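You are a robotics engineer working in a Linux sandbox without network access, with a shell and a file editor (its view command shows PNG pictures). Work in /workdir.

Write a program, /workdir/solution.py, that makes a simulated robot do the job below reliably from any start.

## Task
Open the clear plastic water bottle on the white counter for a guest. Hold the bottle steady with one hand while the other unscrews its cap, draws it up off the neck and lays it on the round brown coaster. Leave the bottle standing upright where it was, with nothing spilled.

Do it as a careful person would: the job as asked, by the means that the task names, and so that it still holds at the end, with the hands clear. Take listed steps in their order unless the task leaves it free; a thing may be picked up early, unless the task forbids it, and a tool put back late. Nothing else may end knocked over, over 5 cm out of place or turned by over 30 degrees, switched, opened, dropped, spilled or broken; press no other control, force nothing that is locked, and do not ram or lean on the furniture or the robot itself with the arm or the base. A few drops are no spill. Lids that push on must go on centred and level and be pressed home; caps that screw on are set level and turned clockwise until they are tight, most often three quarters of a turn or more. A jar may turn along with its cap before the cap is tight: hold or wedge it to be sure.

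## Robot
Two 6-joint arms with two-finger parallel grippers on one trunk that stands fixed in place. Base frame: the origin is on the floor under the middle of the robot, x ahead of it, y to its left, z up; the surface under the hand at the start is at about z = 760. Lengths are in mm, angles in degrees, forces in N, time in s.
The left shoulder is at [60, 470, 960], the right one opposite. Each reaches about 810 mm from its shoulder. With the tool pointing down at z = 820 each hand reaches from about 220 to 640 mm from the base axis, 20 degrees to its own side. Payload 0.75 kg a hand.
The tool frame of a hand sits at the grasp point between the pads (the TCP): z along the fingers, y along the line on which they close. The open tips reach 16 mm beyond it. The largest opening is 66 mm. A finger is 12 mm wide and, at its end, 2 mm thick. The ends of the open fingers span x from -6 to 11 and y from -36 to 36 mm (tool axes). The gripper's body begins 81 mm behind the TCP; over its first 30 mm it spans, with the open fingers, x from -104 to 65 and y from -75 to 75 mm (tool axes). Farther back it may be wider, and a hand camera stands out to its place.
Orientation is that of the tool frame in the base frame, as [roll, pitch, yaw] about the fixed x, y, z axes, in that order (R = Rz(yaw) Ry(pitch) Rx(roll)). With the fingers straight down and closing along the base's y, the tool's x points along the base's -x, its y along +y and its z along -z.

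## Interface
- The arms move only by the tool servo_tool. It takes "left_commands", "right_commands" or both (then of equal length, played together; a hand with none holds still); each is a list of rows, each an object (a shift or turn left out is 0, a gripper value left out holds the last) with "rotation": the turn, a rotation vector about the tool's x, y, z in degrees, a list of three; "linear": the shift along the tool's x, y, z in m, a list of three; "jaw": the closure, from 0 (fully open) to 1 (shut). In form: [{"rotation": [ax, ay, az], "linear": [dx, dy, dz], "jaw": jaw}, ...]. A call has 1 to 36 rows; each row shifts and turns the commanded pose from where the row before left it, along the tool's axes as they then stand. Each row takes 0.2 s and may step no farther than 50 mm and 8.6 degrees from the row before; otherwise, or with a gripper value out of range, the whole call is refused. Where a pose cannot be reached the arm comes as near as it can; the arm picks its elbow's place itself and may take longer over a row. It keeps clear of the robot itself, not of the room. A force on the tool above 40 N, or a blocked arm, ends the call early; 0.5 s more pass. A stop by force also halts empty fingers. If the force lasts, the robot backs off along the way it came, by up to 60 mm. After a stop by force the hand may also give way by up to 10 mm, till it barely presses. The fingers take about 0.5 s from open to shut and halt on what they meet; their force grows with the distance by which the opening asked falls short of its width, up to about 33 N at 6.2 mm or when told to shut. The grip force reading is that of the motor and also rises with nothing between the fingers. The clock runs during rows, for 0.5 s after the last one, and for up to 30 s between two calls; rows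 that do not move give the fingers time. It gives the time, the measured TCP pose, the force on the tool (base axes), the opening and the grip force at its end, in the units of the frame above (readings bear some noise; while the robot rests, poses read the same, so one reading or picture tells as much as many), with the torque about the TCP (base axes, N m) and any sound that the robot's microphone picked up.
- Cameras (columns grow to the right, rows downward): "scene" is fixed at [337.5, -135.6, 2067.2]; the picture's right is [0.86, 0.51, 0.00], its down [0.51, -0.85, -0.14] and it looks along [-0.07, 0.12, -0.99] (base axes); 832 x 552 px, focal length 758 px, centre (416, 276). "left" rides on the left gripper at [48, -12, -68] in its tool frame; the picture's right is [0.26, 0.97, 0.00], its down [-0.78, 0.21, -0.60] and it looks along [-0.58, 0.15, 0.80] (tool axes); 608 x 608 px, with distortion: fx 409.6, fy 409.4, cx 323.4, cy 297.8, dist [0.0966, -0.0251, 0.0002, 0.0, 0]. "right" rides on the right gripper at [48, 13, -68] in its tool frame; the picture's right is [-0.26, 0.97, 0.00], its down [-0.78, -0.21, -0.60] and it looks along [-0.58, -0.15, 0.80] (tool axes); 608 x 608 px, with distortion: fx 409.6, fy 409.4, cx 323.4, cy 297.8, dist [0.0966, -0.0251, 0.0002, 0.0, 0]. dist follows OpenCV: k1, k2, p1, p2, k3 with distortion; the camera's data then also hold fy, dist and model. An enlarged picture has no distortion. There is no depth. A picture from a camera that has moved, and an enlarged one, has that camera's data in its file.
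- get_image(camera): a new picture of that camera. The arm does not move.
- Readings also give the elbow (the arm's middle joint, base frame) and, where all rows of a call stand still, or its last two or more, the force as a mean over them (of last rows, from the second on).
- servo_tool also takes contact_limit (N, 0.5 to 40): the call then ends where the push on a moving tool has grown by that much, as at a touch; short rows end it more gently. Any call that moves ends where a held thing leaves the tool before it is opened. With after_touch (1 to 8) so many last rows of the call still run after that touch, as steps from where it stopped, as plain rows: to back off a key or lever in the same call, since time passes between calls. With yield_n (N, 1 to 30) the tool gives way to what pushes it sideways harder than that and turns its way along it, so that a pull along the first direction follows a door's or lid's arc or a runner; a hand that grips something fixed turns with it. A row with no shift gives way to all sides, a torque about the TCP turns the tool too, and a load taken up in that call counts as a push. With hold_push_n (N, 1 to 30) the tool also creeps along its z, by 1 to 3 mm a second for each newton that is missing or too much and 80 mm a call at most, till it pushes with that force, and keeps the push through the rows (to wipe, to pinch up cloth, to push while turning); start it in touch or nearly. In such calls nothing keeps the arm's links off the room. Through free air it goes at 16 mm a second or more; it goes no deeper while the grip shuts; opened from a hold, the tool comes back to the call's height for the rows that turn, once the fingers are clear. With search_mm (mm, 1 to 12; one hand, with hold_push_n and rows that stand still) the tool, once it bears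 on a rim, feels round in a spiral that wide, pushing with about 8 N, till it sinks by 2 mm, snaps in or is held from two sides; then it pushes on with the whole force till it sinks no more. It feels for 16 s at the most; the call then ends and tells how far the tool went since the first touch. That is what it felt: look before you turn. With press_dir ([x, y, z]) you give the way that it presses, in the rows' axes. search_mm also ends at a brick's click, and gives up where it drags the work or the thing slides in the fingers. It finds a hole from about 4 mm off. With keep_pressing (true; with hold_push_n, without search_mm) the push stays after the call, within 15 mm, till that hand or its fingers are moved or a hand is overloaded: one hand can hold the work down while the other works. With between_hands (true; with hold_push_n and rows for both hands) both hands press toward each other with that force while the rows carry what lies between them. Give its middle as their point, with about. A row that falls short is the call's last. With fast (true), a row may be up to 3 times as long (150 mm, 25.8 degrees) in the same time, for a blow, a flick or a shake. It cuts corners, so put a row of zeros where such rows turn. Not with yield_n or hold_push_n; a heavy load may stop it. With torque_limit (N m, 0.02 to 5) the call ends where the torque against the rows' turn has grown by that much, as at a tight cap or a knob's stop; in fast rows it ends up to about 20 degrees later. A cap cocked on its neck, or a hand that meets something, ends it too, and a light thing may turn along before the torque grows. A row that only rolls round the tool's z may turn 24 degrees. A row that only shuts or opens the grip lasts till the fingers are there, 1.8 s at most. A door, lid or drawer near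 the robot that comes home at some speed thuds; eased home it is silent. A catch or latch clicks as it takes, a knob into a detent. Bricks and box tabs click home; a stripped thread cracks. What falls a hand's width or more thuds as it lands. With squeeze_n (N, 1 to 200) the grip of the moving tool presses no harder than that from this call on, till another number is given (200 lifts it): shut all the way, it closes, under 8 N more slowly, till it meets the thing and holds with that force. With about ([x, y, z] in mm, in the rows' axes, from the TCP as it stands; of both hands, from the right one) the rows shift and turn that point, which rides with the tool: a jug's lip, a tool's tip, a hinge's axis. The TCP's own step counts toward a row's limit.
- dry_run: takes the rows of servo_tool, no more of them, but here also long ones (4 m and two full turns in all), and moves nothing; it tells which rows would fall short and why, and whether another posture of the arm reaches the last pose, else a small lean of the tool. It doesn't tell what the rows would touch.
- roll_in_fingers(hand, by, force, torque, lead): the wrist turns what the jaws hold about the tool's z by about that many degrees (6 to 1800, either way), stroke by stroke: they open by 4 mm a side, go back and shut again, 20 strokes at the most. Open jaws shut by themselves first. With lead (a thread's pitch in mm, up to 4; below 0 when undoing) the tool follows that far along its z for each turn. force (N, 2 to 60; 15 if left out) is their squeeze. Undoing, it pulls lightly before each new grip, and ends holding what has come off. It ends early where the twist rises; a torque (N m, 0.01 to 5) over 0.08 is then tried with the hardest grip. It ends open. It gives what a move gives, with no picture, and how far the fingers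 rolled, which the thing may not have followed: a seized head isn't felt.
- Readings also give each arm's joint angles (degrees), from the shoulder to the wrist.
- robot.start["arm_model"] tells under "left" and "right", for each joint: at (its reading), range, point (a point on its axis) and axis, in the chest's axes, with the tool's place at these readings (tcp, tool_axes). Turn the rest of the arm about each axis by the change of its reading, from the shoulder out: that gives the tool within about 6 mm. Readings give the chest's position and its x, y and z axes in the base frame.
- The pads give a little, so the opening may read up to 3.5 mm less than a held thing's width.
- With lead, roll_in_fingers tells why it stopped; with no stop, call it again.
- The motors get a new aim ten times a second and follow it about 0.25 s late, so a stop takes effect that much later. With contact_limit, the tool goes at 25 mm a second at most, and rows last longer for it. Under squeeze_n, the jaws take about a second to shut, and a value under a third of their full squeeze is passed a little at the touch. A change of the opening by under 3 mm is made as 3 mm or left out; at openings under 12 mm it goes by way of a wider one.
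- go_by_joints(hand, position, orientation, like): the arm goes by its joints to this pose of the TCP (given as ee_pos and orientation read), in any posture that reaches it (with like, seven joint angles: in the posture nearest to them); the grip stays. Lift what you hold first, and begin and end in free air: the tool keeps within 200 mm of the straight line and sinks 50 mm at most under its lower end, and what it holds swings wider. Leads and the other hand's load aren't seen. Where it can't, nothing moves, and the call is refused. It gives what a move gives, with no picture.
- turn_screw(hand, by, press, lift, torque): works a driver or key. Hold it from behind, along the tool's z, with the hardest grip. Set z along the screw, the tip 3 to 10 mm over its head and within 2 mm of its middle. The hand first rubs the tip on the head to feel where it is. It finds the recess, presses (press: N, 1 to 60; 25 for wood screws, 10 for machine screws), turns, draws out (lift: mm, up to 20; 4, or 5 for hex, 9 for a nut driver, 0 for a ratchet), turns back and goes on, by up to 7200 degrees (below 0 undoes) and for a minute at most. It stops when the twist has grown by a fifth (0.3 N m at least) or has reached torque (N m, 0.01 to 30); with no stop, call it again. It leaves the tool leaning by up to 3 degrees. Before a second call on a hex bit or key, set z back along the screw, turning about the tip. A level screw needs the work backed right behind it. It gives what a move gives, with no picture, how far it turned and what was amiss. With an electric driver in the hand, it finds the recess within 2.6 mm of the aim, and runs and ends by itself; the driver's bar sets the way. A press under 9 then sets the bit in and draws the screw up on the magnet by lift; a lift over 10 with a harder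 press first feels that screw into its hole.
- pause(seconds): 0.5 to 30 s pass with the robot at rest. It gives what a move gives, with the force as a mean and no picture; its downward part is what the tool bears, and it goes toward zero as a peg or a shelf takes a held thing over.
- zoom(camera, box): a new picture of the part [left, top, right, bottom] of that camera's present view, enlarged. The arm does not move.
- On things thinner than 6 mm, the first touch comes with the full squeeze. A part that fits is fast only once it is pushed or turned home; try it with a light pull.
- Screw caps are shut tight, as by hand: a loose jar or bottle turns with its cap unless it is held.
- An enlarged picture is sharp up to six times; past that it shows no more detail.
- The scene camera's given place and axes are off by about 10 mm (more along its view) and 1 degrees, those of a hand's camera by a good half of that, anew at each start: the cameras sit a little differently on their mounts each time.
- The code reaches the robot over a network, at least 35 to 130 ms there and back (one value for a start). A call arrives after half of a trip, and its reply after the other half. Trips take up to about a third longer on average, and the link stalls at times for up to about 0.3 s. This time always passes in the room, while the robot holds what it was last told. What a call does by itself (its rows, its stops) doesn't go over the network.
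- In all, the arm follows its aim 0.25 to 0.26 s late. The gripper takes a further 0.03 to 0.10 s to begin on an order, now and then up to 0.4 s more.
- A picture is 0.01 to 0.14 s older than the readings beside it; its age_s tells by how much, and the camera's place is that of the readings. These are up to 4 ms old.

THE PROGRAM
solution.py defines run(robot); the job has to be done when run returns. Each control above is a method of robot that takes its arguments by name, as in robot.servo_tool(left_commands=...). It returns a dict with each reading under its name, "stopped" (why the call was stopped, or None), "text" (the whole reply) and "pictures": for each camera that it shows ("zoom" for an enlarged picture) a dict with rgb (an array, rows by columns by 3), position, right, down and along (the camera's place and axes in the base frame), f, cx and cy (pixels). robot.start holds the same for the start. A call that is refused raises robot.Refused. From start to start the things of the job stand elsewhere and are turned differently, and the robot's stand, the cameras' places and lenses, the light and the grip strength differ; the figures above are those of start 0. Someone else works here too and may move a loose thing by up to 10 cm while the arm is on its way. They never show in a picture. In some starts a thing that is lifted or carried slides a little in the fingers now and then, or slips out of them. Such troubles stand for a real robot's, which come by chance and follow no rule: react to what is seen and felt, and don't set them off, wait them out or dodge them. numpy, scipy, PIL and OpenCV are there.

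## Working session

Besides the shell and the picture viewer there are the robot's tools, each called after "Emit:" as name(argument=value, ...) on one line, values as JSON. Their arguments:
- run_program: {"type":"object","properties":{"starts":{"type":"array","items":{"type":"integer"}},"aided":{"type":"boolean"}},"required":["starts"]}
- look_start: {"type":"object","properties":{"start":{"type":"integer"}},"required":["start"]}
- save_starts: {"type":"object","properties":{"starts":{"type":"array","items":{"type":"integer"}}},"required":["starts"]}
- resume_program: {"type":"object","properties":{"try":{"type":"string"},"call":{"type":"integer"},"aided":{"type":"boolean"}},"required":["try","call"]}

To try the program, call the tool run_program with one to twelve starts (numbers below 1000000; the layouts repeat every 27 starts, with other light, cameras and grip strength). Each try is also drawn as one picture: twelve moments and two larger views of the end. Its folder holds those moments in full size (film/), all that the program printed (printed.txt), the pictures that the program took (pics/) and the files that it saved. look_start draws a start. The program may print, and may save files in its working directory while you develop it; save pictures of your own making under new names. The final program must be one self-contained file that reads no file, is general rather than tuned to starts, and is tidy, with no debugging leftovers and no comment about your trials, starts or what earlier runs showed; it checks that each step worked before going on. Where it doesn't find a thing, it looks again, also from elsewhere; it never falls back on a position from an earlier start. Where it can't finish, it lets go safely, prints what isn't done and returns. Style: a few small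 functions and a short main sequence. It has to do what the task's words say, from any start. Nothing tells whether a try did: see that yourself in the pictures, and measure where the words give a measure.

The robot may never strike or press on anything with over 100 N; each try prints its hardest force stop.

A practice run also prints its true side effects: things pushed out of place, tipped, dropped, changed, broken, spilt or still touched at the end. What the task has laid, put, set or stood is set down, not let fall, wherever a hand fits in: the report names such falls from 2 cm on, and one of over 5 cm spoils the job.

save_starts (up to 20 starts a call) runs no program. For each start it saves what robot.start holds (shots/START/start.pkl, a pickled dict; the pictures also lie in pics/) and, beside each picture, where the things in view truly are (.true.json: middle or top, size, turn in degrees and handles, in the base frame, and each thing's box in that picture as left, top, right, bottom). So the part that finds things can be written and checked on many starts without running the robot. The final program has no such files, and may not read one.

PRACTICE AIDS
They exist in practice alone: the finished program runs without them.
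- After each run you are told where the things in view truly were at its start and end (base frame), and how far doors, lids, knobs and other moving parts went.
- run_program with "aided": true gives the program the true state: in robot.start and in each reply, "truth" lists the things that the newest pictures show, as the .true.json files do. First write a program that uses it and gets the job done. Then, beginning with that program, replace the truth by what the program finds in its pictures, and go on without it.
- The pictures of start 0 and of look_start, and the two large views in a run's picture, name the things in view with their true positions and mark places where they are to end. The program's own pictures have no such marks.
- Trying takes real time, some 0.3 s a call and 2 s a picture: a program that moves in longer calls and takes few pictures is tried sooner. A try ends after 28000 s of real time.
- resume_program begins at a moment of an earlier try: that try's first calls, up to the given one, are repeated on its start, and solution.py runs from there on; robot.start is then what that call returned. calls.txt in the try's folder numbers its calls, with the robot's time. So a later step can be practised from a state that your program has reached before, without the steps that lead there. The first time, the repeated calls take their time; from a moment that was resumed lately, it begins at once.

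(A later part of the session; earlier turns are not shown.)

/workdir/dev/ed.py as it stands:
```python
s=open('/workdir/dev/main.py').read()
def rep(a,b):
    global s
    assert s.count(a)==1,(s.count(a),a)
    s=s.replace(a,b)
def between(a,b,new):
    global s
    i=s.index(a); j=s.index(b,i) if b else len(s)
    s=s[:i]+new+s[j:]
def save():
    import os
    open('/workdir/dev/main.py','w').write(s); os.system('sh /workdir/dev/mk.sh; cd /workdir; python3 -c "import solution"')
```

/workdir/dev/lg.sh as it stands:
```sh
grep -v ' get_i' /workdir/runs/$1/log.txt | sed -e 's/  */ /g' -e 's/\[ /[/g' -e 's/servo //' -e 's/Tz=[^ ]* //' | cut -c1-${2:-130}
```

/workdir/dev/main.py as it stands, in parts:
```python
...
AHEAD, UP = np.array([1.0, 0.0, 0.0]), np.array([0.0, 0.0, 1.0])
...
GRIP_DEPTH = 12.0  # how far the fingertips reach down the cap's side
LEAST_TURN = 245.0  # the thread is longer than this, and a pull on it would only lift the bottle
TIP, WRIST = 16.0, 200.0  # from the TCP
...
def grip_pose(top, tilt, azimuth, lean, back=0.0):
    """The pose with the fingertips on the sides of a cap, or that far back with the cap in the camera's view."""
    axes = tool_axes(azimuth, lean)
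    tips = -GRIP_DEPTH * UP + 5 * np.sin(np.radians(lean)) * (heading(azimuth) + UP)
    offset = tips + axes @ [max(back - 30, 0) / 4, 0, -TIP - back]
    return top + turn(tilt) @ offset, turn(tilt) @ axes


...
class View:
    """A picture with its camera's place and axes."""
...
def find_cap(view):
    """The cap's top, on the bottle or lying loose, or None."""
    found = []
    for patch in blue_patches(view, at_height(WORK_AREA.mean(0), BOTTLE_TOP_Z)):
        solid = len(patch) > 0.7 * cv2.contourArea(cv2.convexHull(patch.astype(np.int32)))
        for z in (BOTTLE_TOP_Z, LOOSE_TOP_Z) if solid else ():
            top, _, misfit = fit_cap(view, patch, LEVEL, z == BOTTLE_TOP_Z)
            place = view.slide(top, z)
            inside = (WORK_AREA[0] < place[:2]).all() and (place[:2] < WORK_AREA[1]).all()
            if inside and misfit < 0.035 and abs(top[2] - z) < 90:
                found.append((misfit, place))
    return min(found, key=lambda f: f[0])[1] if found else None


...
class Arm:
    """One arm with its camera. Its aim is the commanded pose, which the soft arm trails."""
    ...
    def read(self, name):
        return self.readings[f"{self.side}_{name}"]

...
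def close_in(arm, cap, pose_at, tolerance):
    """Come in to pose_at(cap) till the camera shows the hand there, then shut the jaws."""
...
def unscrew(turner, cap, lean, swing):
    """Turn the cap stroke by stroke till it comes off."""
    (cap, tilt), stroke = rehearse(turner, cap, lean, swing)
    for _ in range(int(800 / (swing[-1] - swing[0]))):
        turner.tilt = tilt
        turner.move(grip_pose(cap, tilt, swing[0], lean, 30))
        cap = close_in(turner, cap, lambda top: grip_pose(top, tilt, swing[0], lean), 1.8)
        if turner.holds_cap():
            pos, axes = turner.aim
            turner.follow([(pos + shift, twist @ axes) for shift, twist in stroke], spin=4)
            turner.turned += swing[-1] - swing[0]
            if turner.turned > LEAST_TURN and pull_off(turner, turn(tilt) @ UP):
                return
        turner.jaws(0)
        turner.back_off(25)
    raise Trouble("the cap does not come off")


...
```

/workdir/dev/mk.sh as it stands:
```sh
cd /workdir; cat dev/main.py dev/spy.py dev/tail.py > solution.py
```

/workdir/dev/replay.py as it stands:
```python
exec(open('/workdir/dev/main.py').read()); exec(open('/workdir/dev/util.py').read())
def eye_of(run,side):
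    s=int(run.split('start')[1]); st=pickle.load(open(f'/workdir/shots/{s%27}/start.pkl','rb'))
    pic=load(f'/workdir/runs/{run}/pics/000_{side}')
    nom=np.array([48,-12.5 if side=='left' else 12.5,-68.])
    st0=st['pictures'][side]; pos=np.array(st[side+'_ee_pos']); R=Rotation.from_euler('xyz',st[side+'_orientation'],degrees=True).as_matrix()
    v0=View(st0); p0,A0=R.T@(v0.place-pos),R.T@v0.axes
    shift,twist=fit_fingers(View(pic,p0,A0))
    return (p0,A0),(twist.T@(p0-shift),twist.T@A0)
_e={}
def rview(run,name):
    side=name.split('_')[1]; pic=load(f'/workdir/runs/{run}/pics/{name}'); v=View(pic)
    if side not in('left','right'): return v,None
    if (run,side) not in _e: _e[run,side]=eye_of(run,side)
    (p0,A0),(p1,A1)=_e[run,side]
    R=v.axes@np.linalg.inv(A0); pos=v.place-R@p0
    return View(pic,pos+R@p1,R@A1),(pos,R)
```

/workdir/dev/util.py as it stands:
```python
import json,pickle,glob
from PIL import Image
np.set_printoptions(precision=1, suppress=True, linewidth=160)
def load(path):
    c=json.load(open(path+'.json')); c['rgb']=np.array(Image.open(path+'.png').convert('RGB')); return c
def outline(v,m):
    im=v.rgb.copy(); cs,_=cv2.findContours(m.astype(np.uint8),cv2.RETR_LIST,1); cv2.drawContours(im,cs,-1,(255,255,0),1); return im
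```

View /tmp/a.png

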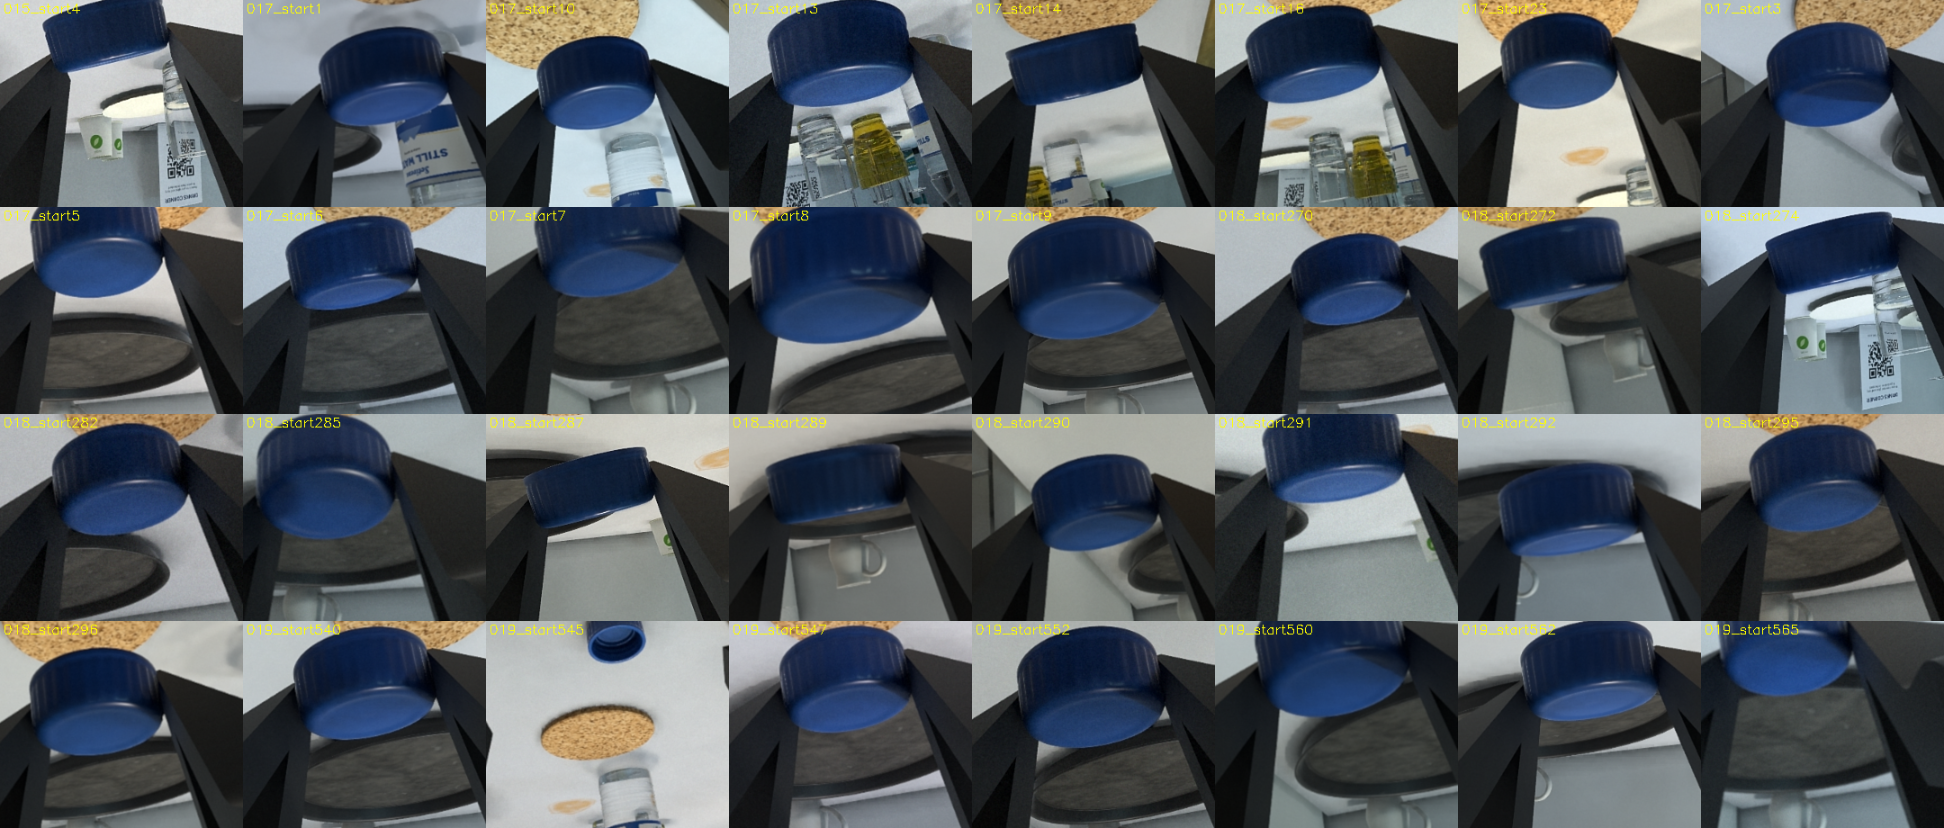

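```bash
cd /workdir && for s in 017_start1 018_start274 018_start290; do sh dev/lg.sh $s 170 | grep -E 'jaw=|rx(1[2-9]|2[0-9]) ' | sed -E 's/F=\[[^]]*\] //' | head -22; echo; done; cat dev/fitsheet.py | head -30; ls runs/018_start290/pics | grep png | tr '\n' ' '
```

```text
17 lx2 jaw=1.00 t=17 p=[475.7 8.3 931.7] o=44.2 g=29.0 | w [466 -2 867] y-23 t0 | l [467 -2 970] y-23 t0 
30 rx12 t=28 p=[446.4 -4.6 1007.3] o=66.1 g=0.0 | w [467 -3 867] y-23 t0 | l [467 -3 970] y-23 t0 
37 rx2 jaw=1.00 t=34 p=[461.1 0.1 984.5] o=30.8 g=28.6 | w [467 -3 867] y-23 t1 | l [468 -4 970] y-23 t1 
38 rx20 t=39 p=[465.7 -7.8 985.1] o=30.8 g=28.5 | w [465 -4 867] y-23 t1 | l [466 -6 971] y49 t1 
39 rx2 jaw=0.00 t=41 p=[465.7 -7.6 985.3] o=65.8 g=0.0 | w [465 -4 867] y-23 t1 | l [466 -6 971] y49 t1 
41 rx12 t=45 p=[442.6 -9.9 1030.8] o=65.8 g=0.1 | w [465 -4 867] y-23 t1 | l [467 -6 971] y49 t1 
46 rx2 jaw=1.00 t=51 p=[463.2 0.3 983.9] o=30.5 g=29.2 | w [466 -4 867] y-23 t1 | l [467 -4 971] y49 t1 
47 rx20 t=55 p=[463.8 -6.5 984.7] o=30.5 g=29.6 | w [463 -6 867] y-23 t1 | l [464 -8 972] y121 t1 
48 rx2 jaw=0.00 t=56 p=[465.8 -8.1 984.9] o=65.5 g=0.0 | w [464 -6 867] y-23 t1 | l [465 -7 972] y121 t1 
50 rx12 t=61 p=[442.8 -11.4 1030.6] o=65.5 g=0.1 | w [464 -6 867] y-23 t1 | l [465 -6 972] y121 t1 
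59 rx2 jaw=1.00 t=70 p=[463.2 -0.7 985.8] o=30.5 g=28.8 | w [465 -6 867] y-23 t1 | l [466 -5 972] y121 t1 
60 rx20 t=74 p=[463. -6.7 986.4] o=30.5 g=28.7 | w [462 -8 867] y-23 t1 | l [463 -9 973] y-167 t1 
61 rx2 jaw=0.00 t=76 p=[463. -6.5 986.5] o=66.1 g=0.1 | w [463 -7 867] y-23 t1 | l [464 -7 973] y-167 t1 
63 rx12 t=80 p=[441.3 -11.2 1033.8] o=66.1 g=0.0 | w [463 -7 867] y-23 t1 | l [465 -7 973] y-167 t1 
66 rx2 jaw=1.00 t=83 p=[458.5 -2.2 986.1] o=30.5 g=29.2 | w [464 -6 867] y-23 t1 | l [465 -6 973] y-167 t1 
67 rx20 t=88 p=[462.9 -9.2 988.2] o=30.5 g=28.6 | w [463 -7 867] y-23 t0 | l [463 -7 975] y-95 t3 
68 rx15 hold_push_n=2 t=91 p=[461.7 -9.9 1016. ] o=30.5 g=28.4 | w [463 -7 867] y-23 t1 | l [462 -9 1003] y-95 t2 
71 rx12 t=96 p=[275.5 -98.2 1043.4] o=30.5 g=28.9 | w [463 -7 867] y-23 t1 | l [283 -103 1029] y-157 t3 
76 rx12 hold_push_n=2 t=103 p=[329.5 -52.1 787.2] o=30.5 g=28.5 | w [464 -7 867] y-23 t1 | l [339 -55 774] y-157 t2 
78 rx2 jaw=0.35 t=106 p=[330.4 -50.8 785.1] o=43.4 g=0.0 | w [464 -7 867] y-23 t1 | l [341 -53 772] y-157 t0 
80 rx2 jaw=0.00 t=109 p=[327.8 -57.6 807.9] o=66.1 g=0.1 | w [464 -7 867] y-23 t1 | l [340 -55 772] y-157 t0 
84 lx2 jaw=0.00 t=116 p=[476.6 6.4 930.8] o=65.8 g=0.1 | w [463 -7 866] y-23 t0 | l [340 -55 772] y-157 t0 

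19 lx2 jaw=1.00 t=19 p=[563.8 3.8 932.7] o=42.3 g=33.1 | w [573 3 867] y76 t0 | l [573 2 970] y76 t0 
39 rx2 jaw=1.00 t=34 p=[571.4 -11.1 978.8] o=30.2 g=32.7 | w [573 1 867] y76 t1 | l [573 0 970] y76 t1 
40 rx12 t=37 p=[575. -16.1 988.5] o=30.2 g=33.1 | w [571 -1 867] y76 t1 | l [570 -3 971] y121 t1 
41 rx2 jaw=0.00 t=38 p=[576.1 -16.6 990.9] o=66.1 g=0.0 | w [571 -1 867] y76 t1 | l [571 -3 971] y121 t1 
48 rx2 jaw=1.00 t=47 p=[569.8 -13.3 978.8] o=30.5 g=32.6 | w [572 -1 867] y76 t1 | l [572 -2 971] y122 t1 
49 rx12 t=50 p=[574.1 -18.3 988.3] o=30.5 g=32.8 | w [571 -3 867] y76 t1 | l [570 -4 971] y167 t1 
50 rx2 jaw=0.00 t=51 p=[575.1 -18.8 990.4] o=66.1 g=0.0 | w [571 -2 867] y76 t1 | l [571 -3 971] y168 t1 
57 rx2 jaw=1.00 t=60 p=[570. -13.6 979.5] o=30.5 g=33.3 | w [572 -2 867] y76 t1 | l [571 -3 971] y168 t1 
58 rx12 t=63 p=[574.3 -18. 989.3] o=30.5 g=32.8 | w [571 -3 867] y76 t1 | l [570 -5 972] y-147 t1 
59 rx2 jaw=0.00 t=64 p=[576.1 -18.4 991.2] o=65.5 g=0.1 | w [571 -2 867] y76 t1 | l [571 -3 972] y-146 t1 
66 rx2 jaw=1.00 t=72 p=[570.6 -13.7 979. ] o=30.5 g=32.8 | w [572 -2 867] y76 t0 | l [571 -3 972] y-146 t0 
67 rx12 t=75 p=[574.1 -17.9 988.8] o=30.5 g=32.8 | w [570 -4 867] y76 t1 | l [569 -5 972] y-100 t1 
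68 rx2 jaw=0.00 t=76 p=[576. -19.7 991.3] o=65.5 g=0.1 | w [571 -3 867] y76 t0 | l [571 -3 972] y-100 t0 
75 rx2 jaw=1.00 t=84 p=[570.8 -13.5 980. ] o=30.5 g=33.2 | w [572 -3 866] y76 t0 | l [572 -3 972] y-100 t0 
76 rx12 t=87 p=[574.5 -17.9 989.9] o=30.5 g=33.5 | w [570 -4 867] y76 t1 | l [569 -5 973] y-55 t1 
77 rx2 jaw=0.00 t=88 p=[575.1 -18.1 990.2] o=66.1 g=0.0 | w [571 -3 867] y76 t0 | l [571 -3 973] y-55 t0 
84 rx2 jaw=1.00 t=96 p=[571.4 -13.5 979.4] o=30.2 g=33.2 | w [572 -3 867] y76 t0 | l [572 -3 973] y-55 t0 
85 rx12 t=99 p=[574.9 -17.7 992.4] o=30.2 g=33.2 | w [571 -4 867] y75 t1 | l [570 -6 976] y-9 t2 
86 rx15 hold_push_n=2 t=103 p=[577.6 -19.9 1019.8] o=30.2 g=33.2 | w [571 -3 867] y76 t0 | l [574 -9 1004] y-9 t1 
89 rx13 t=108 p=[511. -151.9 1045.9] o=30.2 g=33.3 | w [571 -3 867] y76 t0 | l [513 -148 1041] y-77 t19 
94 rx12 hold_push_n=2 t=115 p=[616. -150.2 785.4] o=30.2 g=32.8 | w [571 -3 867] y76 t0 | l [616 -141 778] y-77 t22 
96 rx2 jaw=0.35 t=118 p=[615.8 -150.3 782.2] o=43.1 g=0.1 | w [571 -3 866] y76 t0 | l [617 -141 772] y-76 t0 

17 lx2 jaw=1.00 t=18 p=[411.9 15.3 921.6] o=44.8 g=32.1 | w [399 11 867] y-139 t0 | l [399 10 970] y-139 t0 
30 rx14 t=31 p=[377.1 15.7 1009.6] o=65.9 g=0.1 | w [399 10 867] y-139 t0 | l [399 9 970] y-139 t0 
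33 rx2 jaw=1.00 t=34 p=[392.2 19.7 987.1] o=30.4 g=32.1 | w [399 10 867] y-139 t0 | l [400 10 970] y-139 t0 
34 rx23 t=39 p=[395.4 13.7 985.2] o=30.2 g=31.9 | w [397 8 867] y-139 t1 | l [398 9 971] y-57 t1 
35 rx2 jaw=0.00 t=40 p=[396.7 13.4 986.2] o=65.9 g=0.1 | w [397 8 867] y-139 t1 | l [398 9 971] y-57 t1 
37 rx14 t=45 p=[373.4 10.1 1032.5] o=65.9 g=0.0 | w [397 8 867] y-139 t1 | l [398 9 971] y-57 t1 
40 rx2 jaw=1.00 t=49 p=[389.7 18.6 988.4] o=30.6 g=31.6 | w [398 8 867] y-139 t1 | l [399 9 971] y-57 t1 
41 rx23 t=54 p=[394.8 12.6 986.6] o=30.6 g=32.0 | w [396 6 867] y-139 t1 | l [397 9 972] y25 t1 
42 rx2 jaw=0.00 t=55 p=[396.1 13.6 988.9] o=65.6 g=0.1 | w [396 7 867] y-139 t1 | l [397 9 972] y25 t1 
44 rx14 t=60 p=[371.7 8.9 1029.9] o=65.6 g=0.0 | w [396 7 867] y-139 t1 | l [397 9 972] y25 t1 
47 rx2 jaw=1.00 t=63 p=[389.5 18.8 988.4] o=30.7 g=32.4 | w [397 7 867] y-139 t2 | l [398 10 972] y25 t2 
48 rx23 t=68 p=[393.7 12.8 987.1] o=30.7 g=32.2 | w [396 5 867] y-139 t2 | l [396 9 973] y107 t2 
49 rx2 jaw=0.00 t=69 p=[394.4 13.9 990.1] o=65.8 g=0.0 | w [396 5 867] y-139 t2 | l [396 9 973] y108 t2 
51 rx14 t=74 p=[372.3 8.2 1033. ] o=65.8 g=0.1 | w [396 6 867] y-139 t2 | l [397 9 973] y108 t2 
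58 rx2 jaw=1.00 t=81 p=[389.6 19.1 988.9] o=30.7 g=31.9 | w [397 6 867] y-139 t2 | l [397 10 973] y108 t2 
59 rx23 t=86 p=[395.8 13.1 993.1] o=30.6 g=31.5 | w [397 6 867] y-139 t2 | l [398 8 981] y-169 t2 
60 rx15 hold_push_n=2 t=90 p=[394.9 12.4 1017.4] o=30.6 g=31.9 | w [397 6 867] y-139 t2 | l [397 7 1005] y-169 t2 
63 rx17 t=96 p=[301.7 -256.1 1048.5] o=30.6 g=31.5 | w [397 6 867] y-139 t2 | l [305 -264 1034] y97 t7 
68 rx12 hold_push_n=2 t=102 p=[338.2 -218.9 799.5] o=30.6 g=31.6 | w [397 6 867] y-139 t2 | l [350 -230 789] y97 t5 
74 rx2 jaw=0.35 t=112 p=[340.6 -217.6 783. ] o=42.2 g=0.1 | w [397 6 867] y-139 t2 | l [355 -224 772] y98 t0 
76 rx2 jaw=0.00 t=114 p=[337.2 -222.1 811.7] o=65.9 g=0.0 | w [397 6 867] y-139 t2 | l [351 -227 772] y100 t0 
80 lx2 jaw=0.00 t=121 p=[411. 12. 922.4] o=65.8 g=0.1 | w [396 3 866] y-139 t0 | l [351 -227 772] y100 t0 

import sys
exec(open('/workdir/dev/replay.py').read())
tiles=[]
for a in sys.argv[2:]:
    run,n=a.split('/'); v,(pos,R)=rview(run,n)
    ps=blue_patches(v,pos+R[:,2]*30); b=ps[0]; top,tilt,e=fit_cap(v,b,LEVEL,pos[2]>930)
    im=(255*(v.rgb/255)**.7).astype(np.uint8); m=np.zeros(im.shape[:2],np.uint8); m[b[:,1],b[:,0]]=1
    cs,_=cv2.findContours(m,cv2.RETR_LIST,1); cv2.drawContours(im,cs,-1,(255,255,0),1)
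    c=b.mean(0); r=int(np.ptp(b,axis=0).max()*.8)
    t=cv2.resize(cv2.getRectSubPix(im,(2*r,2*r),(float(c[0]),float(c[1]))),(300,300))
    cv2.putText(t,f'{run[4:]}/{n[:5]} {tilt[:2].round()} {e:.3f}',(2,14),0,.45,(255,0,0),1); tiles.append(t)
k=int(sys.argv[1]); tiles+=[tiles[0]*0]*(-len(tiles)%k)
Image.fromarray(np.vstack([np.hstack(tiles[i:i+k]) for i in range(0,len(tiles),k)])).save('/tmp/a.png')
000_left.png 000_right.png 000_scene.png 001_scene.png 002_zoom.png 006_right.png 009_right.png 012_left.png 016_left.png 018_left.png 022_right.png 024_right.png 026_right.png 028_right.png 031_right.png 033_right.png 037_right.png 046_right.png 055_right.png 064_right.png 066_right.png 069_right.png 080_right.png 103_scene.png 104_zoom.png 105_zoom.png 106_zoom.png 
```

```bash
cd /workdir && sh dev/lg.sh 019_start566 170 | sed -n '/injected/,$p' | head -120 | grep -v 'dry_r' | sed -E 's/F=\[[^]]*\] //' | head -100; sh dev/lg.sh 019_start566 170 | grep -B6 injected; sh dev/lg.sh 019_start541 170 | grep -B4 -A3 injected
```

```text
 # TROUBLE injected drop
75 rx2 jaw=0.00 (l z938.5 w42.8) t=104 p=[280.9 -237.1 1047.3] o=65.5 g=0.1 | w [433 -46 867] y-118 t1 
76 rx2 (l z938.5 w42.8) t=105 p=[279.6 -239.1 1084.5] o=65.5 g=0.1 | w [434 -46 867] y-118 t1 
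77 go_by right t=107 p=[311.3 -165.3 1075.2] o=65.5 g=0.0 | w [434 -46 867] y-118 t1 
78 lx2 jaw=0.00 t=108 p=[440.2 -37. 936.5] o=65.8 g=0.1 (r z1075.6 w65.5) | w [432 -45 866] y-118 t0 
79 lx8 t=110 p=[412.5 24.3 953.7] o=65.8 g=0.0 (r z1075.9 w65.5) | w [432 -45 866] y-118 t0 
80 lx6 t=112 p=[413.8 24.6 1085.4] o=65.8 g=0.1 (r z1076.0 w65.5) | w [432 -45 866] y-118 t0 
81 go_by left t=115 p=[277.8 87.4 1073.1] o=65.8 g=0.0 | w [432 -45 866] y-118 t0 
83 zoom scene | w [432 -45 866] y-118 t0 4.97 times; it has an f, cx and cy of its own
 # fit_cap ([378.9 460.8 1432.8], [16.6 -4.7 0. ], 0.0848)
 # fit_cap ([373. 499.7 1441.5], [16.6 -4.7 0. ], 0.0652)
 # find_cap None
84 zoom scene | w [432 -45 866] y-118 t0 4.97 times; it has an f, cx and cy of its own
 # find_cap None
85 zoom scene | w [432 -45 866] y-118 t0 5.01 times; it has an f, cx and cy of its own
 # find_cap None
 # fit_rim ([370.8 -248. 750.3], 1)
 # find_coaster [369.8 -226.1 766. ]
 # find_cap None
 # find_coaster None
 # fit_cap ([687.2 216.2 18. ], [-25.2 -25.4 0. ], 0.0225)
 # fit_cap ([425.4 -34.5 755.3], [-4.6 66.6 0. ], 0.0457)
 # find_cap None
 # fit_rim ([336.8 -225. 759.8], 1)
 # find_coaster [335.7 -223.7 766. ]
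88 lx10 t=118 p=[282.6 324.8 1091. ] o=65.8 g=0.1 (r z1076.1 w65.5) | w [432 -45 866] y-118 t0 
89 rx7 (l z1090.9 w65.8) t=121 p=[285. -327.6 1088.3] o=65.5 g=0.0 | w [432 -45 866] y-118 t0 
91 zoom scene | w [432 -45 866] y-118 t0 4.97 times; it has an f, cx and cy of its own
 # fit_cap ([378.9 460.8 1432.9], [16.6 -4.7 0. ], 0.0848)
 # fit_cap ([373. 499.8 1441.5], [16.6 -4.7 0. ], 0.0651)
 # find_cap None
92 zoom scene | w [432 -45 866] y-118 t0 4.97 times; it has an f, cx and cy of its own
 # find_cap None
93 zoom scene | w [432 -45 866] y-118 t0 5.01 times; it has an f, cx and cy of its own
 # find_cap None
 # find_coaster None
 # fit_cap ([509.9 -173.5 742.2], [33.4 3.4 0. ], 0.0383)
 # fit_cap ([483.2 -120. 783.2], [28.2 1.4 0. ], 0.0306)
 # find_cap [487.8 -129. 776. ]
 # find_coaster None
 # fit_cap ([1253.5 1281.3 47.5], [0.3 -0.5 0. ], 0.116)
 # fit_cap ([1142.5 1103.5 166.7], [-0.2 -4.9 0. ], 0.113)
 # find_cap None
 # fit_rim ([330.4 -209.8 757. ], 0.972)
 # find_coaster [328.5 -212.8 766. ]
96 lx11 t=124 p=[436. 283.4 1091.8] o=65.8 g=0.0 (r z1087.8 w65.5) | w [432 -45 866] y-118 t0 
97 rx11 (l z1091.9 w65.8) t=127 p=[433.9 -281.8 1091.4] o=65.5 g=0.1 | w [432 -45 866] y-118 t0 
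99 zoom scene | w [432 -45 866] y-118 t0 5.01 times; it has an f, cx and cy of its own
 # fit_cap ([407.6 334.3 1398. ], [15.7 0.5 0. ], 0.0816)
 # fit_cap ([398.3 388.2 1410.7], [16.1 0. 0. ], 0.062)
 # find_cap None
100 zoom scene | w [432 -45 866] y-118 t0 4.97 times; it has an f, cx and cy of its own
 # find_cap None
 # fit_rim ([370.9 -248.8 749.7], 1)
 # find_coaster [369.8 -226.1 766. ]
 # fit_cap ([435.1 1.4 892.3], [38.4 7.7 0. ], 0.0682)
 # fit_cap ([435. 37.7 919.4], [37.4 9.8 0. ], 0.0505)
 # find_cap None
 # fit_rim ([352.7 -272.1 766.7], 0.833)
 # find_coaster [352.5 -273.3 766. ]
 # find_cap None
 # fit_rim ([327.8 -215.3 766.6], 1)
 # find_coaster [327.7 -215.1 766. ]
103 lx17 t=132 p=[229.6 131.1 1089.1] o=65.8 g=0.1 (r z1092.2 w65.5) | w [432 -45 866] y-118 t0 
104 rx17 (l z1091.9 w65.8) t=136 p=[232.6 -130.7 1091.7] o=65.5 g=0.1 | w [432 -45 866] y-118 t0 
106 zoom scene | w [432 -45 866] y-118 t0 4.97 times; it has an f, cx and cy of its own
 # fit_cap ([378.9 460.8 1432.9], [16.6 -4.7 0. ], 0.0848)
 # fit_cap ([372.9 499.8 1441.5], [16.6 -4.7 0. ], 0.0651)
 # find_cap None
107 zoom scene | w [432 -45 866] y-118 t0 4.97 times; it has an f, cx and cy of its own
 # find_cap None
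108 zoom scene | w [432 -45 866] y-118 t0 5.01 times; it has an f, cx and cy of its own
 # find_cap None
 # fit_rim ([370.9 -250.1 748.7], 1)
 # find_coaster [369.8 -226. 766. ]
 # find_cap None
 # find_coaster None
 # fit_cap ([529.4 -24.1 608.9], [-12. 54.2 0. ], 0.0509)
 # fit_cap ([497.3 -32. 657.4], [-15.8 50.8 0. ], 0.032)
 # fit_cap ([278.9 -588. -271.7], [-0.2 0. 0. ], 0.0188)
 # fit_cap ([276.4 -574.4 -232.8], [0. 0.1 0. ], 0.0148)
 # fit_cap ([886.4 84.2 576.9], [-7.6 35.6 0. ], 0.0756)
 # fit_cap ([811.3 63. 638.1], [-8.7 35.7 0. ], 0.0553)
 # find_cap None
 # fit_rim ([341.2 -227.5 754.5], 1)
 # find_coaster [336.9 -224.3 766. ]
 # survey ([487.8 -129. 776. ], [369.8 -226.1 766. ])
 # way_down (109, 30)
112 rx20 (l z1092.4 w65.8) t=141 p=[512.5 -208.4 1037.7] o=65.5 g=0.1 | w [432 -45 866] y-118 t0 
113 rx7 (l z1092.2 w65.8) t=143 p=[513.8 -211.7 878.8] o=65.5 g=0.1 | w [432 -45 866] y-118 t0 
114 rx1 (l z1092.2 w65.8) t=144 p=[512.9 -204.6 864.7] o=65.5 g=0.0 | w [432 -45 866] y-118 t0 
 # fit_cap ([563.9 46. 949.4], [4.1 1.2 0. ], 0.00457)
 # fit_cap ([563.9 46. 949.4], [4.1 1.2 0. ], 0.00457)
 # fit_cap ([466.1 -137.4 871.8], [-10.7 -10. 0. ], 0.041)
 # fit_cap ([465.9 -136.7 871.5], [-10.7 -10.2 0. ], 0.041)
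 # fit_cap ([460.9 -126.8 898.6], [-3.2 -2. 0. ], 0.0747)
 # fit_cap ([442. -89.2 894.7], [-3.4 -1.3 0. ], 0.0714)
116 rx1 (l z1092.2 w65.8) t=145 p=[507.7 -203.7 859.9] o=65.5 g=0.0 | w [432 -45 866] y-118 t0 
 # fit_cap ([559.8 45.9 945.3], [4.9 2.5 0. ], 0.00426)
 # fit_cap ([560.1 47.7 945.6], [5.1 2.5 0. ], 0.00447)
70 rx15 hold_push_n=2 (l z938.4 w42.8) t=96 p=[436.9 -58.1 1007.3] F=[-10 -7 -8] o=30.6 g=32.3 | w [433 -46 867] y-118 t1 | l [434 -50 995] y-179 t3 
71 rx7 hold_push_n=2 (l z938.4 w42.8) t=98 p=[437.3 -57.9 1019.8] F=[-9 -7 -8] o=30.6 g=33.2 | w [433 -46 867] y-118 t1 | l [434 -50 1007] y-179 t3 
72 dry_r rx10 | w [433 -46 867] y-118 t1 | l [434 -50 1007] y-179 t3 every row is in reach
 # way_down (8.73, 30)
73 rx15 (l z938.5 w42.8) t=101 p=[281.3 -236.9 1047.1] F=[8 12 3] o=30.6 g=33.1 | w [433 -46 867] y-118 t1 | l [281 -226 1043] y102 t1 
74 rx2 jaw=0.00 (l z938.5 w42.8) t=103 p=[280.9 -237.1 1047.2] F=[-1 -4 -3] o=65.5 g=0.0 | w [433 -46 867] y-118 t1 heard: thud, thud, thud
 # TROUBLE injected drop
78 dry_r rx9 | w [465 -6 867] y-21 t0 | l [465 -11 1026] y-47 t1 every row is in reach
 # way_down (23.3, 35)
79 rx12 (l z934.8 w42.1) t=117 p=[279. -100.1 1037.7] F=[8 16 2] o=30.2 g=32.7 | w [465 -6 867] y-21 t0 | l [283 -107 1025] y-110 t5 
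80 rx2 jaw=0.00 (l z934.8 w42.1) t=118 p=[278.4 -101.9 1037.5] F=[6 12 1] o=65.9 g=0.1 | w [465 -6 867] y-21 t0 heard: thud, thud
 # TROUBLE injected drop
81 rx2 jaw=0.00 (l z934.8 w42.1) t=119 p=[278.4 -102. 1037.5] F=[5 13 1] o=65.9 g=0.1 | w [465 -6 867] y-21 t0 
82 rx8 (l z934.8 w42.1) t=122 p=[240.4 -117.8 1124.7] F=[3 1 -9] o=65.9 g=0.1 | w [465 -6 867] y-21 t0 
83 rx1 (l z934.8 w42.1) t=122 p=[239.9 -117.8 1125.2] F=[3 2 -8] o=65.9 g=0.1 | w [465 -6 867] y-21 t0 
```

View /workdir/runs/019_start566/film.png

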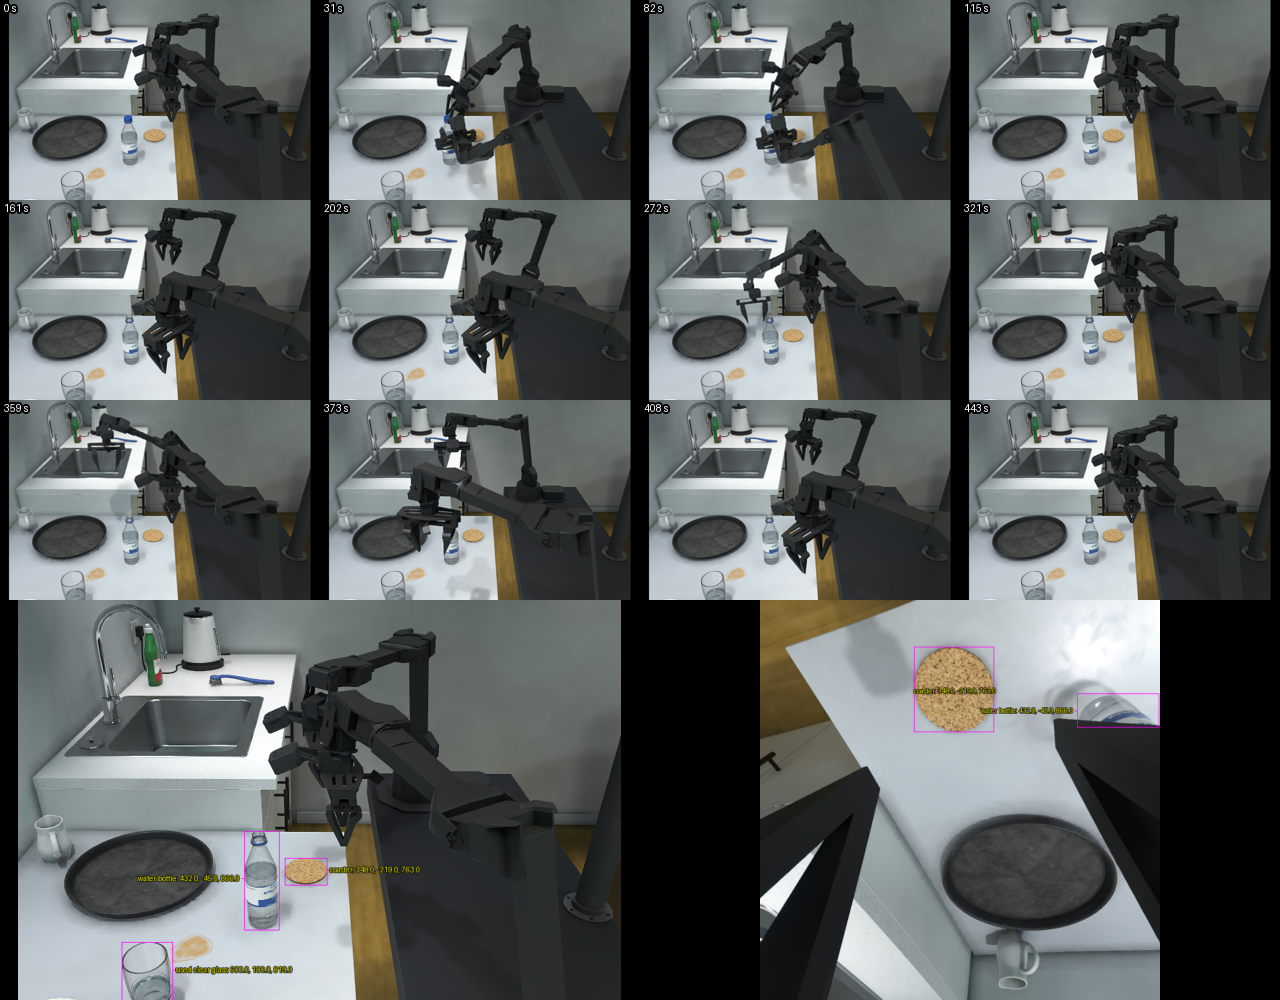

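```bash
cd /workdir && cat dev/picof.py; python3 - <<'EOF'
import re,glob,cv2,numpy as np
run='/workdir/runs/019_start566'
L=open(run+'/log.txt').read().split('\n')
pics=[p for p in sorted(glob.glob(run+'/pics/*.png')) if '/000_' not in p]
calls=[l.split()[0] for l in L if re.match(r'\d+ (get_i|zoom)',l)]
print(len(pics),len(calls))
m=dict(zip(calls,pics))
ims=[cv2.imread(m[c]) for c in ('94','115')]
print(m['94'],m['115'])
cv2.imwrite('/tmp/a.png',np.hstack(ims))
EOF
```

```text
import sys,glob,json,re
# picture taken at each call that is followed by TROUBLE
run=sys.argv[1]; L=open(f'/workdir/runs/{run}/log.txt').read().split('\n')
pics=sorted(f for f in glob.glob(f'/workdir/runs/{run}/pics/*.png') if '/000_' not in f)
i=-1
for l in L:
    if re.match(r'\d+ (get_i|zoom)',l): i+=1
    if 'TROUBLE the cap is not where' in l: print(run+'/'+pics[i].split('/')[-1][:-4],end=' ')
232 232
/workdir/runs/019_start566/pics/112_left.png /workdir/runs/019_start566/pics/135_right.png
```

View /tmp/a.png

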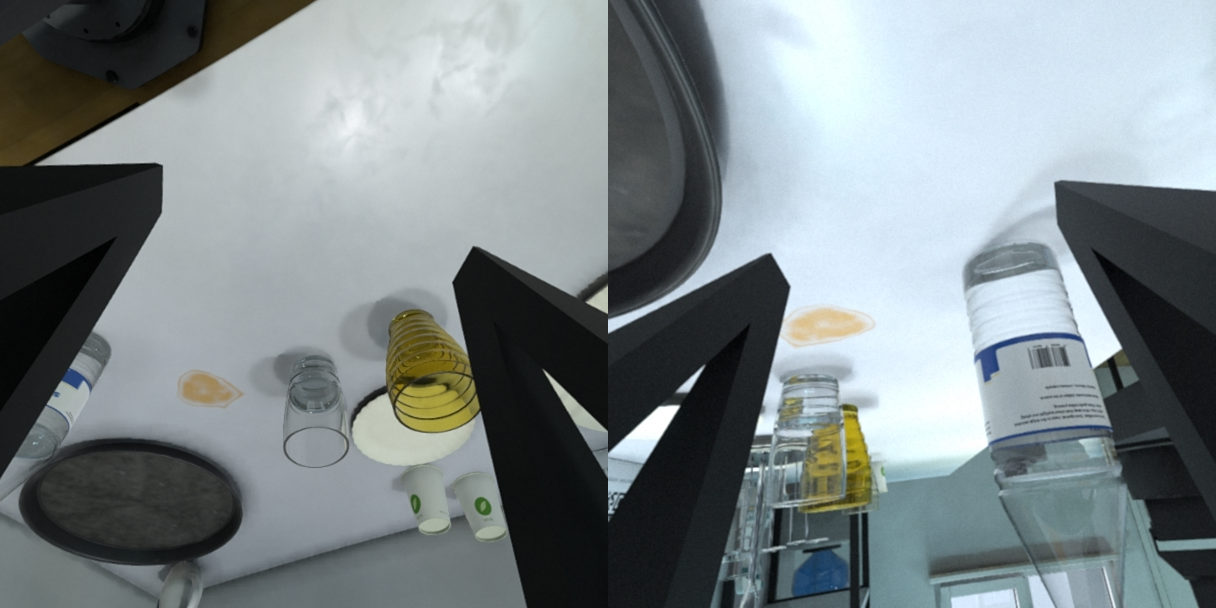

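```bash
cd /workdir && python3 - <<'EOF'
import re,glob,numpy as np
rows=[]
for f in sorted(glob.glob('runs/01[5789]*/log.txt')):
    cur=[];cam=''
    for l in open(f):
        m=re.match(r'\d+ (get_i|zoom) (\w+)',l)
        if m: cur=[];cam=m[1]+m[2]
        m=re.search(r'# fit_cap \(\[(.*?)\], \[(.*?)\], (\S+)\)',l)
        if m: cur.append((float(m[3]),np.abs(np.array(m[2].split(),float)).max()))
        m=re.search(r'# find_cap \[(.*)\]',l)
        if m:
            b=min(cur); rows.append((round(b[1],1),b[0],cam,f.split('/')[1],m[1]))
rows.sort(reverse=True)
for r in rows[:22]: print(r)
print(len(rows)); print(sorted(r[1] for r in rows)[-20:])
EOF
cat dev/replay.py | head -30; ls shots | wc -l
```

```text
(np.float64(28.9), 0.0285, 'get_ileft', '019_start566', ' 489.2 -129.4  776. ')
(np.float64(28.7), 0.029, 'get_ileft', '019_start566', ' 488.6 -130.   776. ')
(np.float64(28.6), 0.0305, 'get_ileft', '019_start566', ' 488.8 -129.2  776. ')
(np.float64(28.5), 0.0325, 'get_ileft', '019_start566', ' 488.1 -128.4  776. ')
(np.float64(28.2), 0.0306, 'get_ileft', '019_start566', ' 487.8 -129.   776. ')
(np.float64(27.7), 0.0328, 'get_ileft', '019_start566', ' 488.6 -128.7  776. ')
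(np.float64(27.5), 0.0289, 'get_ileft', '019_start566', ' 488.5 -128.3  776. ')
(np.float64(25.9), 0.0299, 'get_ileft', '019_start566', ' 490.1 -127.7  776. ')
(np.float64(18.4), 0.00147, 'zoomscene', '015_start13', ' 262.2 -145.8  776. ')
(np.float64(18.1), 0.00169, 'zoomscene', '015_start13', ' 281.5 -106.3  776. ')
(np.float64(14.9), 0.00552, 'zoomscene', '019_start545', ' 374.4 -263.8  776. ')
(np.float64(14.3), 0.00564, 'zoomscene', '019_start545', ' 304.8 -298.3  776. ')
(np.float64(14.0), 0.00189, 'zoomscene', '017_start5', ' 368.4 -190.4  776. ')
(np.float64(13.4), 0.0026, 'zoomscene', '019_start562', ' 409.4 -117.8  776. ')
(np.float64(13.0), 0.00142, 'zoomscene', '017_start10', ' 301.1 -263.   776. ')
(np.float64(12.7), 0.00554, 'zoomscene', '015_start13', ' 262.1 -145.7  776. ')
(np.float64(12.6), 0.00175, 'zoomscene', '017_start9', ' 361.1 -245.4  776. ')
(np.float64(11.8), 0.00196, 'zoomscene', '015_start11', ' 452.2 -335.   776. ')
(np.float64(11.8), 0.00147, 'zoomscene', '017_start7', ' 486. -220.  776.')
(np.float64(11.3), 0.00177, 'zoomscene', '017_start3', ' 420.8 -339.7  776. ')
(np.float64(11.2), 0.00151, 'zoomscene', '017_start23', ' 295.8 -205.4  776. ')
(np.float64(11.1), 0.00148, 'zoomscene', '015_start23', ' 294.5 -202.9  776. ')
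114
[0.00676, 0.00687, 0.0069, 0.00729, 0.00754, 0.0077, 0.00802, 0.0086, 0.00863, 0.0087, 0.00883, 0.0142, 0.0285, 0.0289, 0.029, 0.0299, 0.0305, 0.0306, 0.0325, 0.0328]
exec(open('/workdir/dev/main.py').read()); exec(open('/workdir/dev/util.py').read())
def eye_of(run,side):
    s=int(run.split('start')[1]); st=pickle.load(open(f'/workdir/shots/{s%27}/start.pkl','rb'))
    pic=load(f'/workdir/runs/{run}/pics/000_{side}')
    nom=np.array([48,-12.5 if side=='left' else 12.5,-68.])
    st0=st['pictures'][side]; pos=np.array(st[side+'_ee_pos']); R=Rotation.from_euler('xyz',st[side+'_orientation'],degrees=True).as_matrix()
    v0=View(st0); p0,A0=R.T@(v0.place-pos),R.T@v0.axes
    shift,twist=fit_fingers(View(pic,p0,A0))
    return (p0,A0),(twist.T@(p0-shift),twist.T@A0)
_e={}
def rview(run,name):
    side=name.split('_')[1]; pic=load(f'/workdir/runs/{run}/pics/{name}'); v=View(pic)
    if side not in('left','right'): return v,None
    if (run,side) not in _e: _e[run,side]=eye_of(run,side)
    (p0,A0),(p1,A1)=_e[run,side]
    R=v.axes@np.linalg.inv(A0); pos=v.place-R@p0
    return View(pic,pos+R@p1,R@A1),(pos,R)
40
```

```bash
cd /workdir && cat > /tmp/p.py <<'EOF'
exec(open('/workdir/dev/ed.py').read())
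rep("if inside and misfit < 0.035 and abs(top[2] - z) < 90:","if inside and misfit < 0.022 and abs(top[2] - z) < 90:")
rep('''        cap = close_in(turner, cap, lambda top: grip_pose(top, tilt, swing[0], lean), 1.8)
''','''        deeper = min(turner.turned, LEAST_TURN) / 360 * LEAD * UP
        cap = close_in(turner, cap, lambda top: grip_pose(top - deeper, tilt, swing[0], lean), 1.8)
''')
rep('''LEAST_TURN = 245.0''','''LEAD = 3.5  # how far the cap rises from the ring in a turn, leaving room for a deeper grip
LEAST_TURN = 245.0''')
save()
EOF
python3 /tmp/p.py; cat > /tmp/t.py <<'EOF'
exec(open('/workdir/dev/main.py').read())
import pickle,json,glob
_f=fit_cap; log=[]
def fit_cap(*a):
    r=_f(*a); log.append(r); return r
for s in range(40):
    st=pickle.load(open(f'/workdir/shots/{s}/start.pkl','rb'))
    T=None
    for j in glob.glob(f'/workdir/shots/{s}/pics/*.true.json'):
        d=json.load(open(j)); d=d if isinstance(d,list) else d.get('things',d)
        for t in d:
            if t['name']=='lid': T=np.array(t['centre'])
    o=[]
    for side in('left','right'):
        a=Arm(None,side,st); pos,R=a.pose; v=View(st['pictures'][side],pos+R@a.eye[0],R@a.eye[1])
        log.clear(); c=find_cap(v)
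        near=[(round(m,3),round(np.abs(t).max())) for p,t,m in log if T is not None and np.linalg.norm(p-T)<90]
        if c is not None or near: o.append((side,None if c is None else (c-T).round().tolist() if T is not None else c,near))
    if o: print(s,o)
EOF
python3 /tmp/t.py 2>&1 | sed 's/np.float64//g'
```

```text
4 [('left', [13.0, -16.0, 6.0], [((0.006), 0), ((0.01), 11)]), ('right', [-19.0, -5.0, 6.0], [((0.004), 1), ((0.009), 10)])]
10 [('right', None, [((0.073), 6)])]
11 [('left', None, [((0.051), 9)])]
24 [('left', [-3.0, 17.0, 6.0], [((0.012), 1), ((0.02), 22)])]
28 [('left', None, [((0.069), 21)])]
31 [('right', [-23.0, -5.0, 6.0], [((0.005), 2), ((0.009), 9)])]
38 [('left', [8.0, -1.0, 6.0], [((0.004), 1), ((0.009), 9)])]
```

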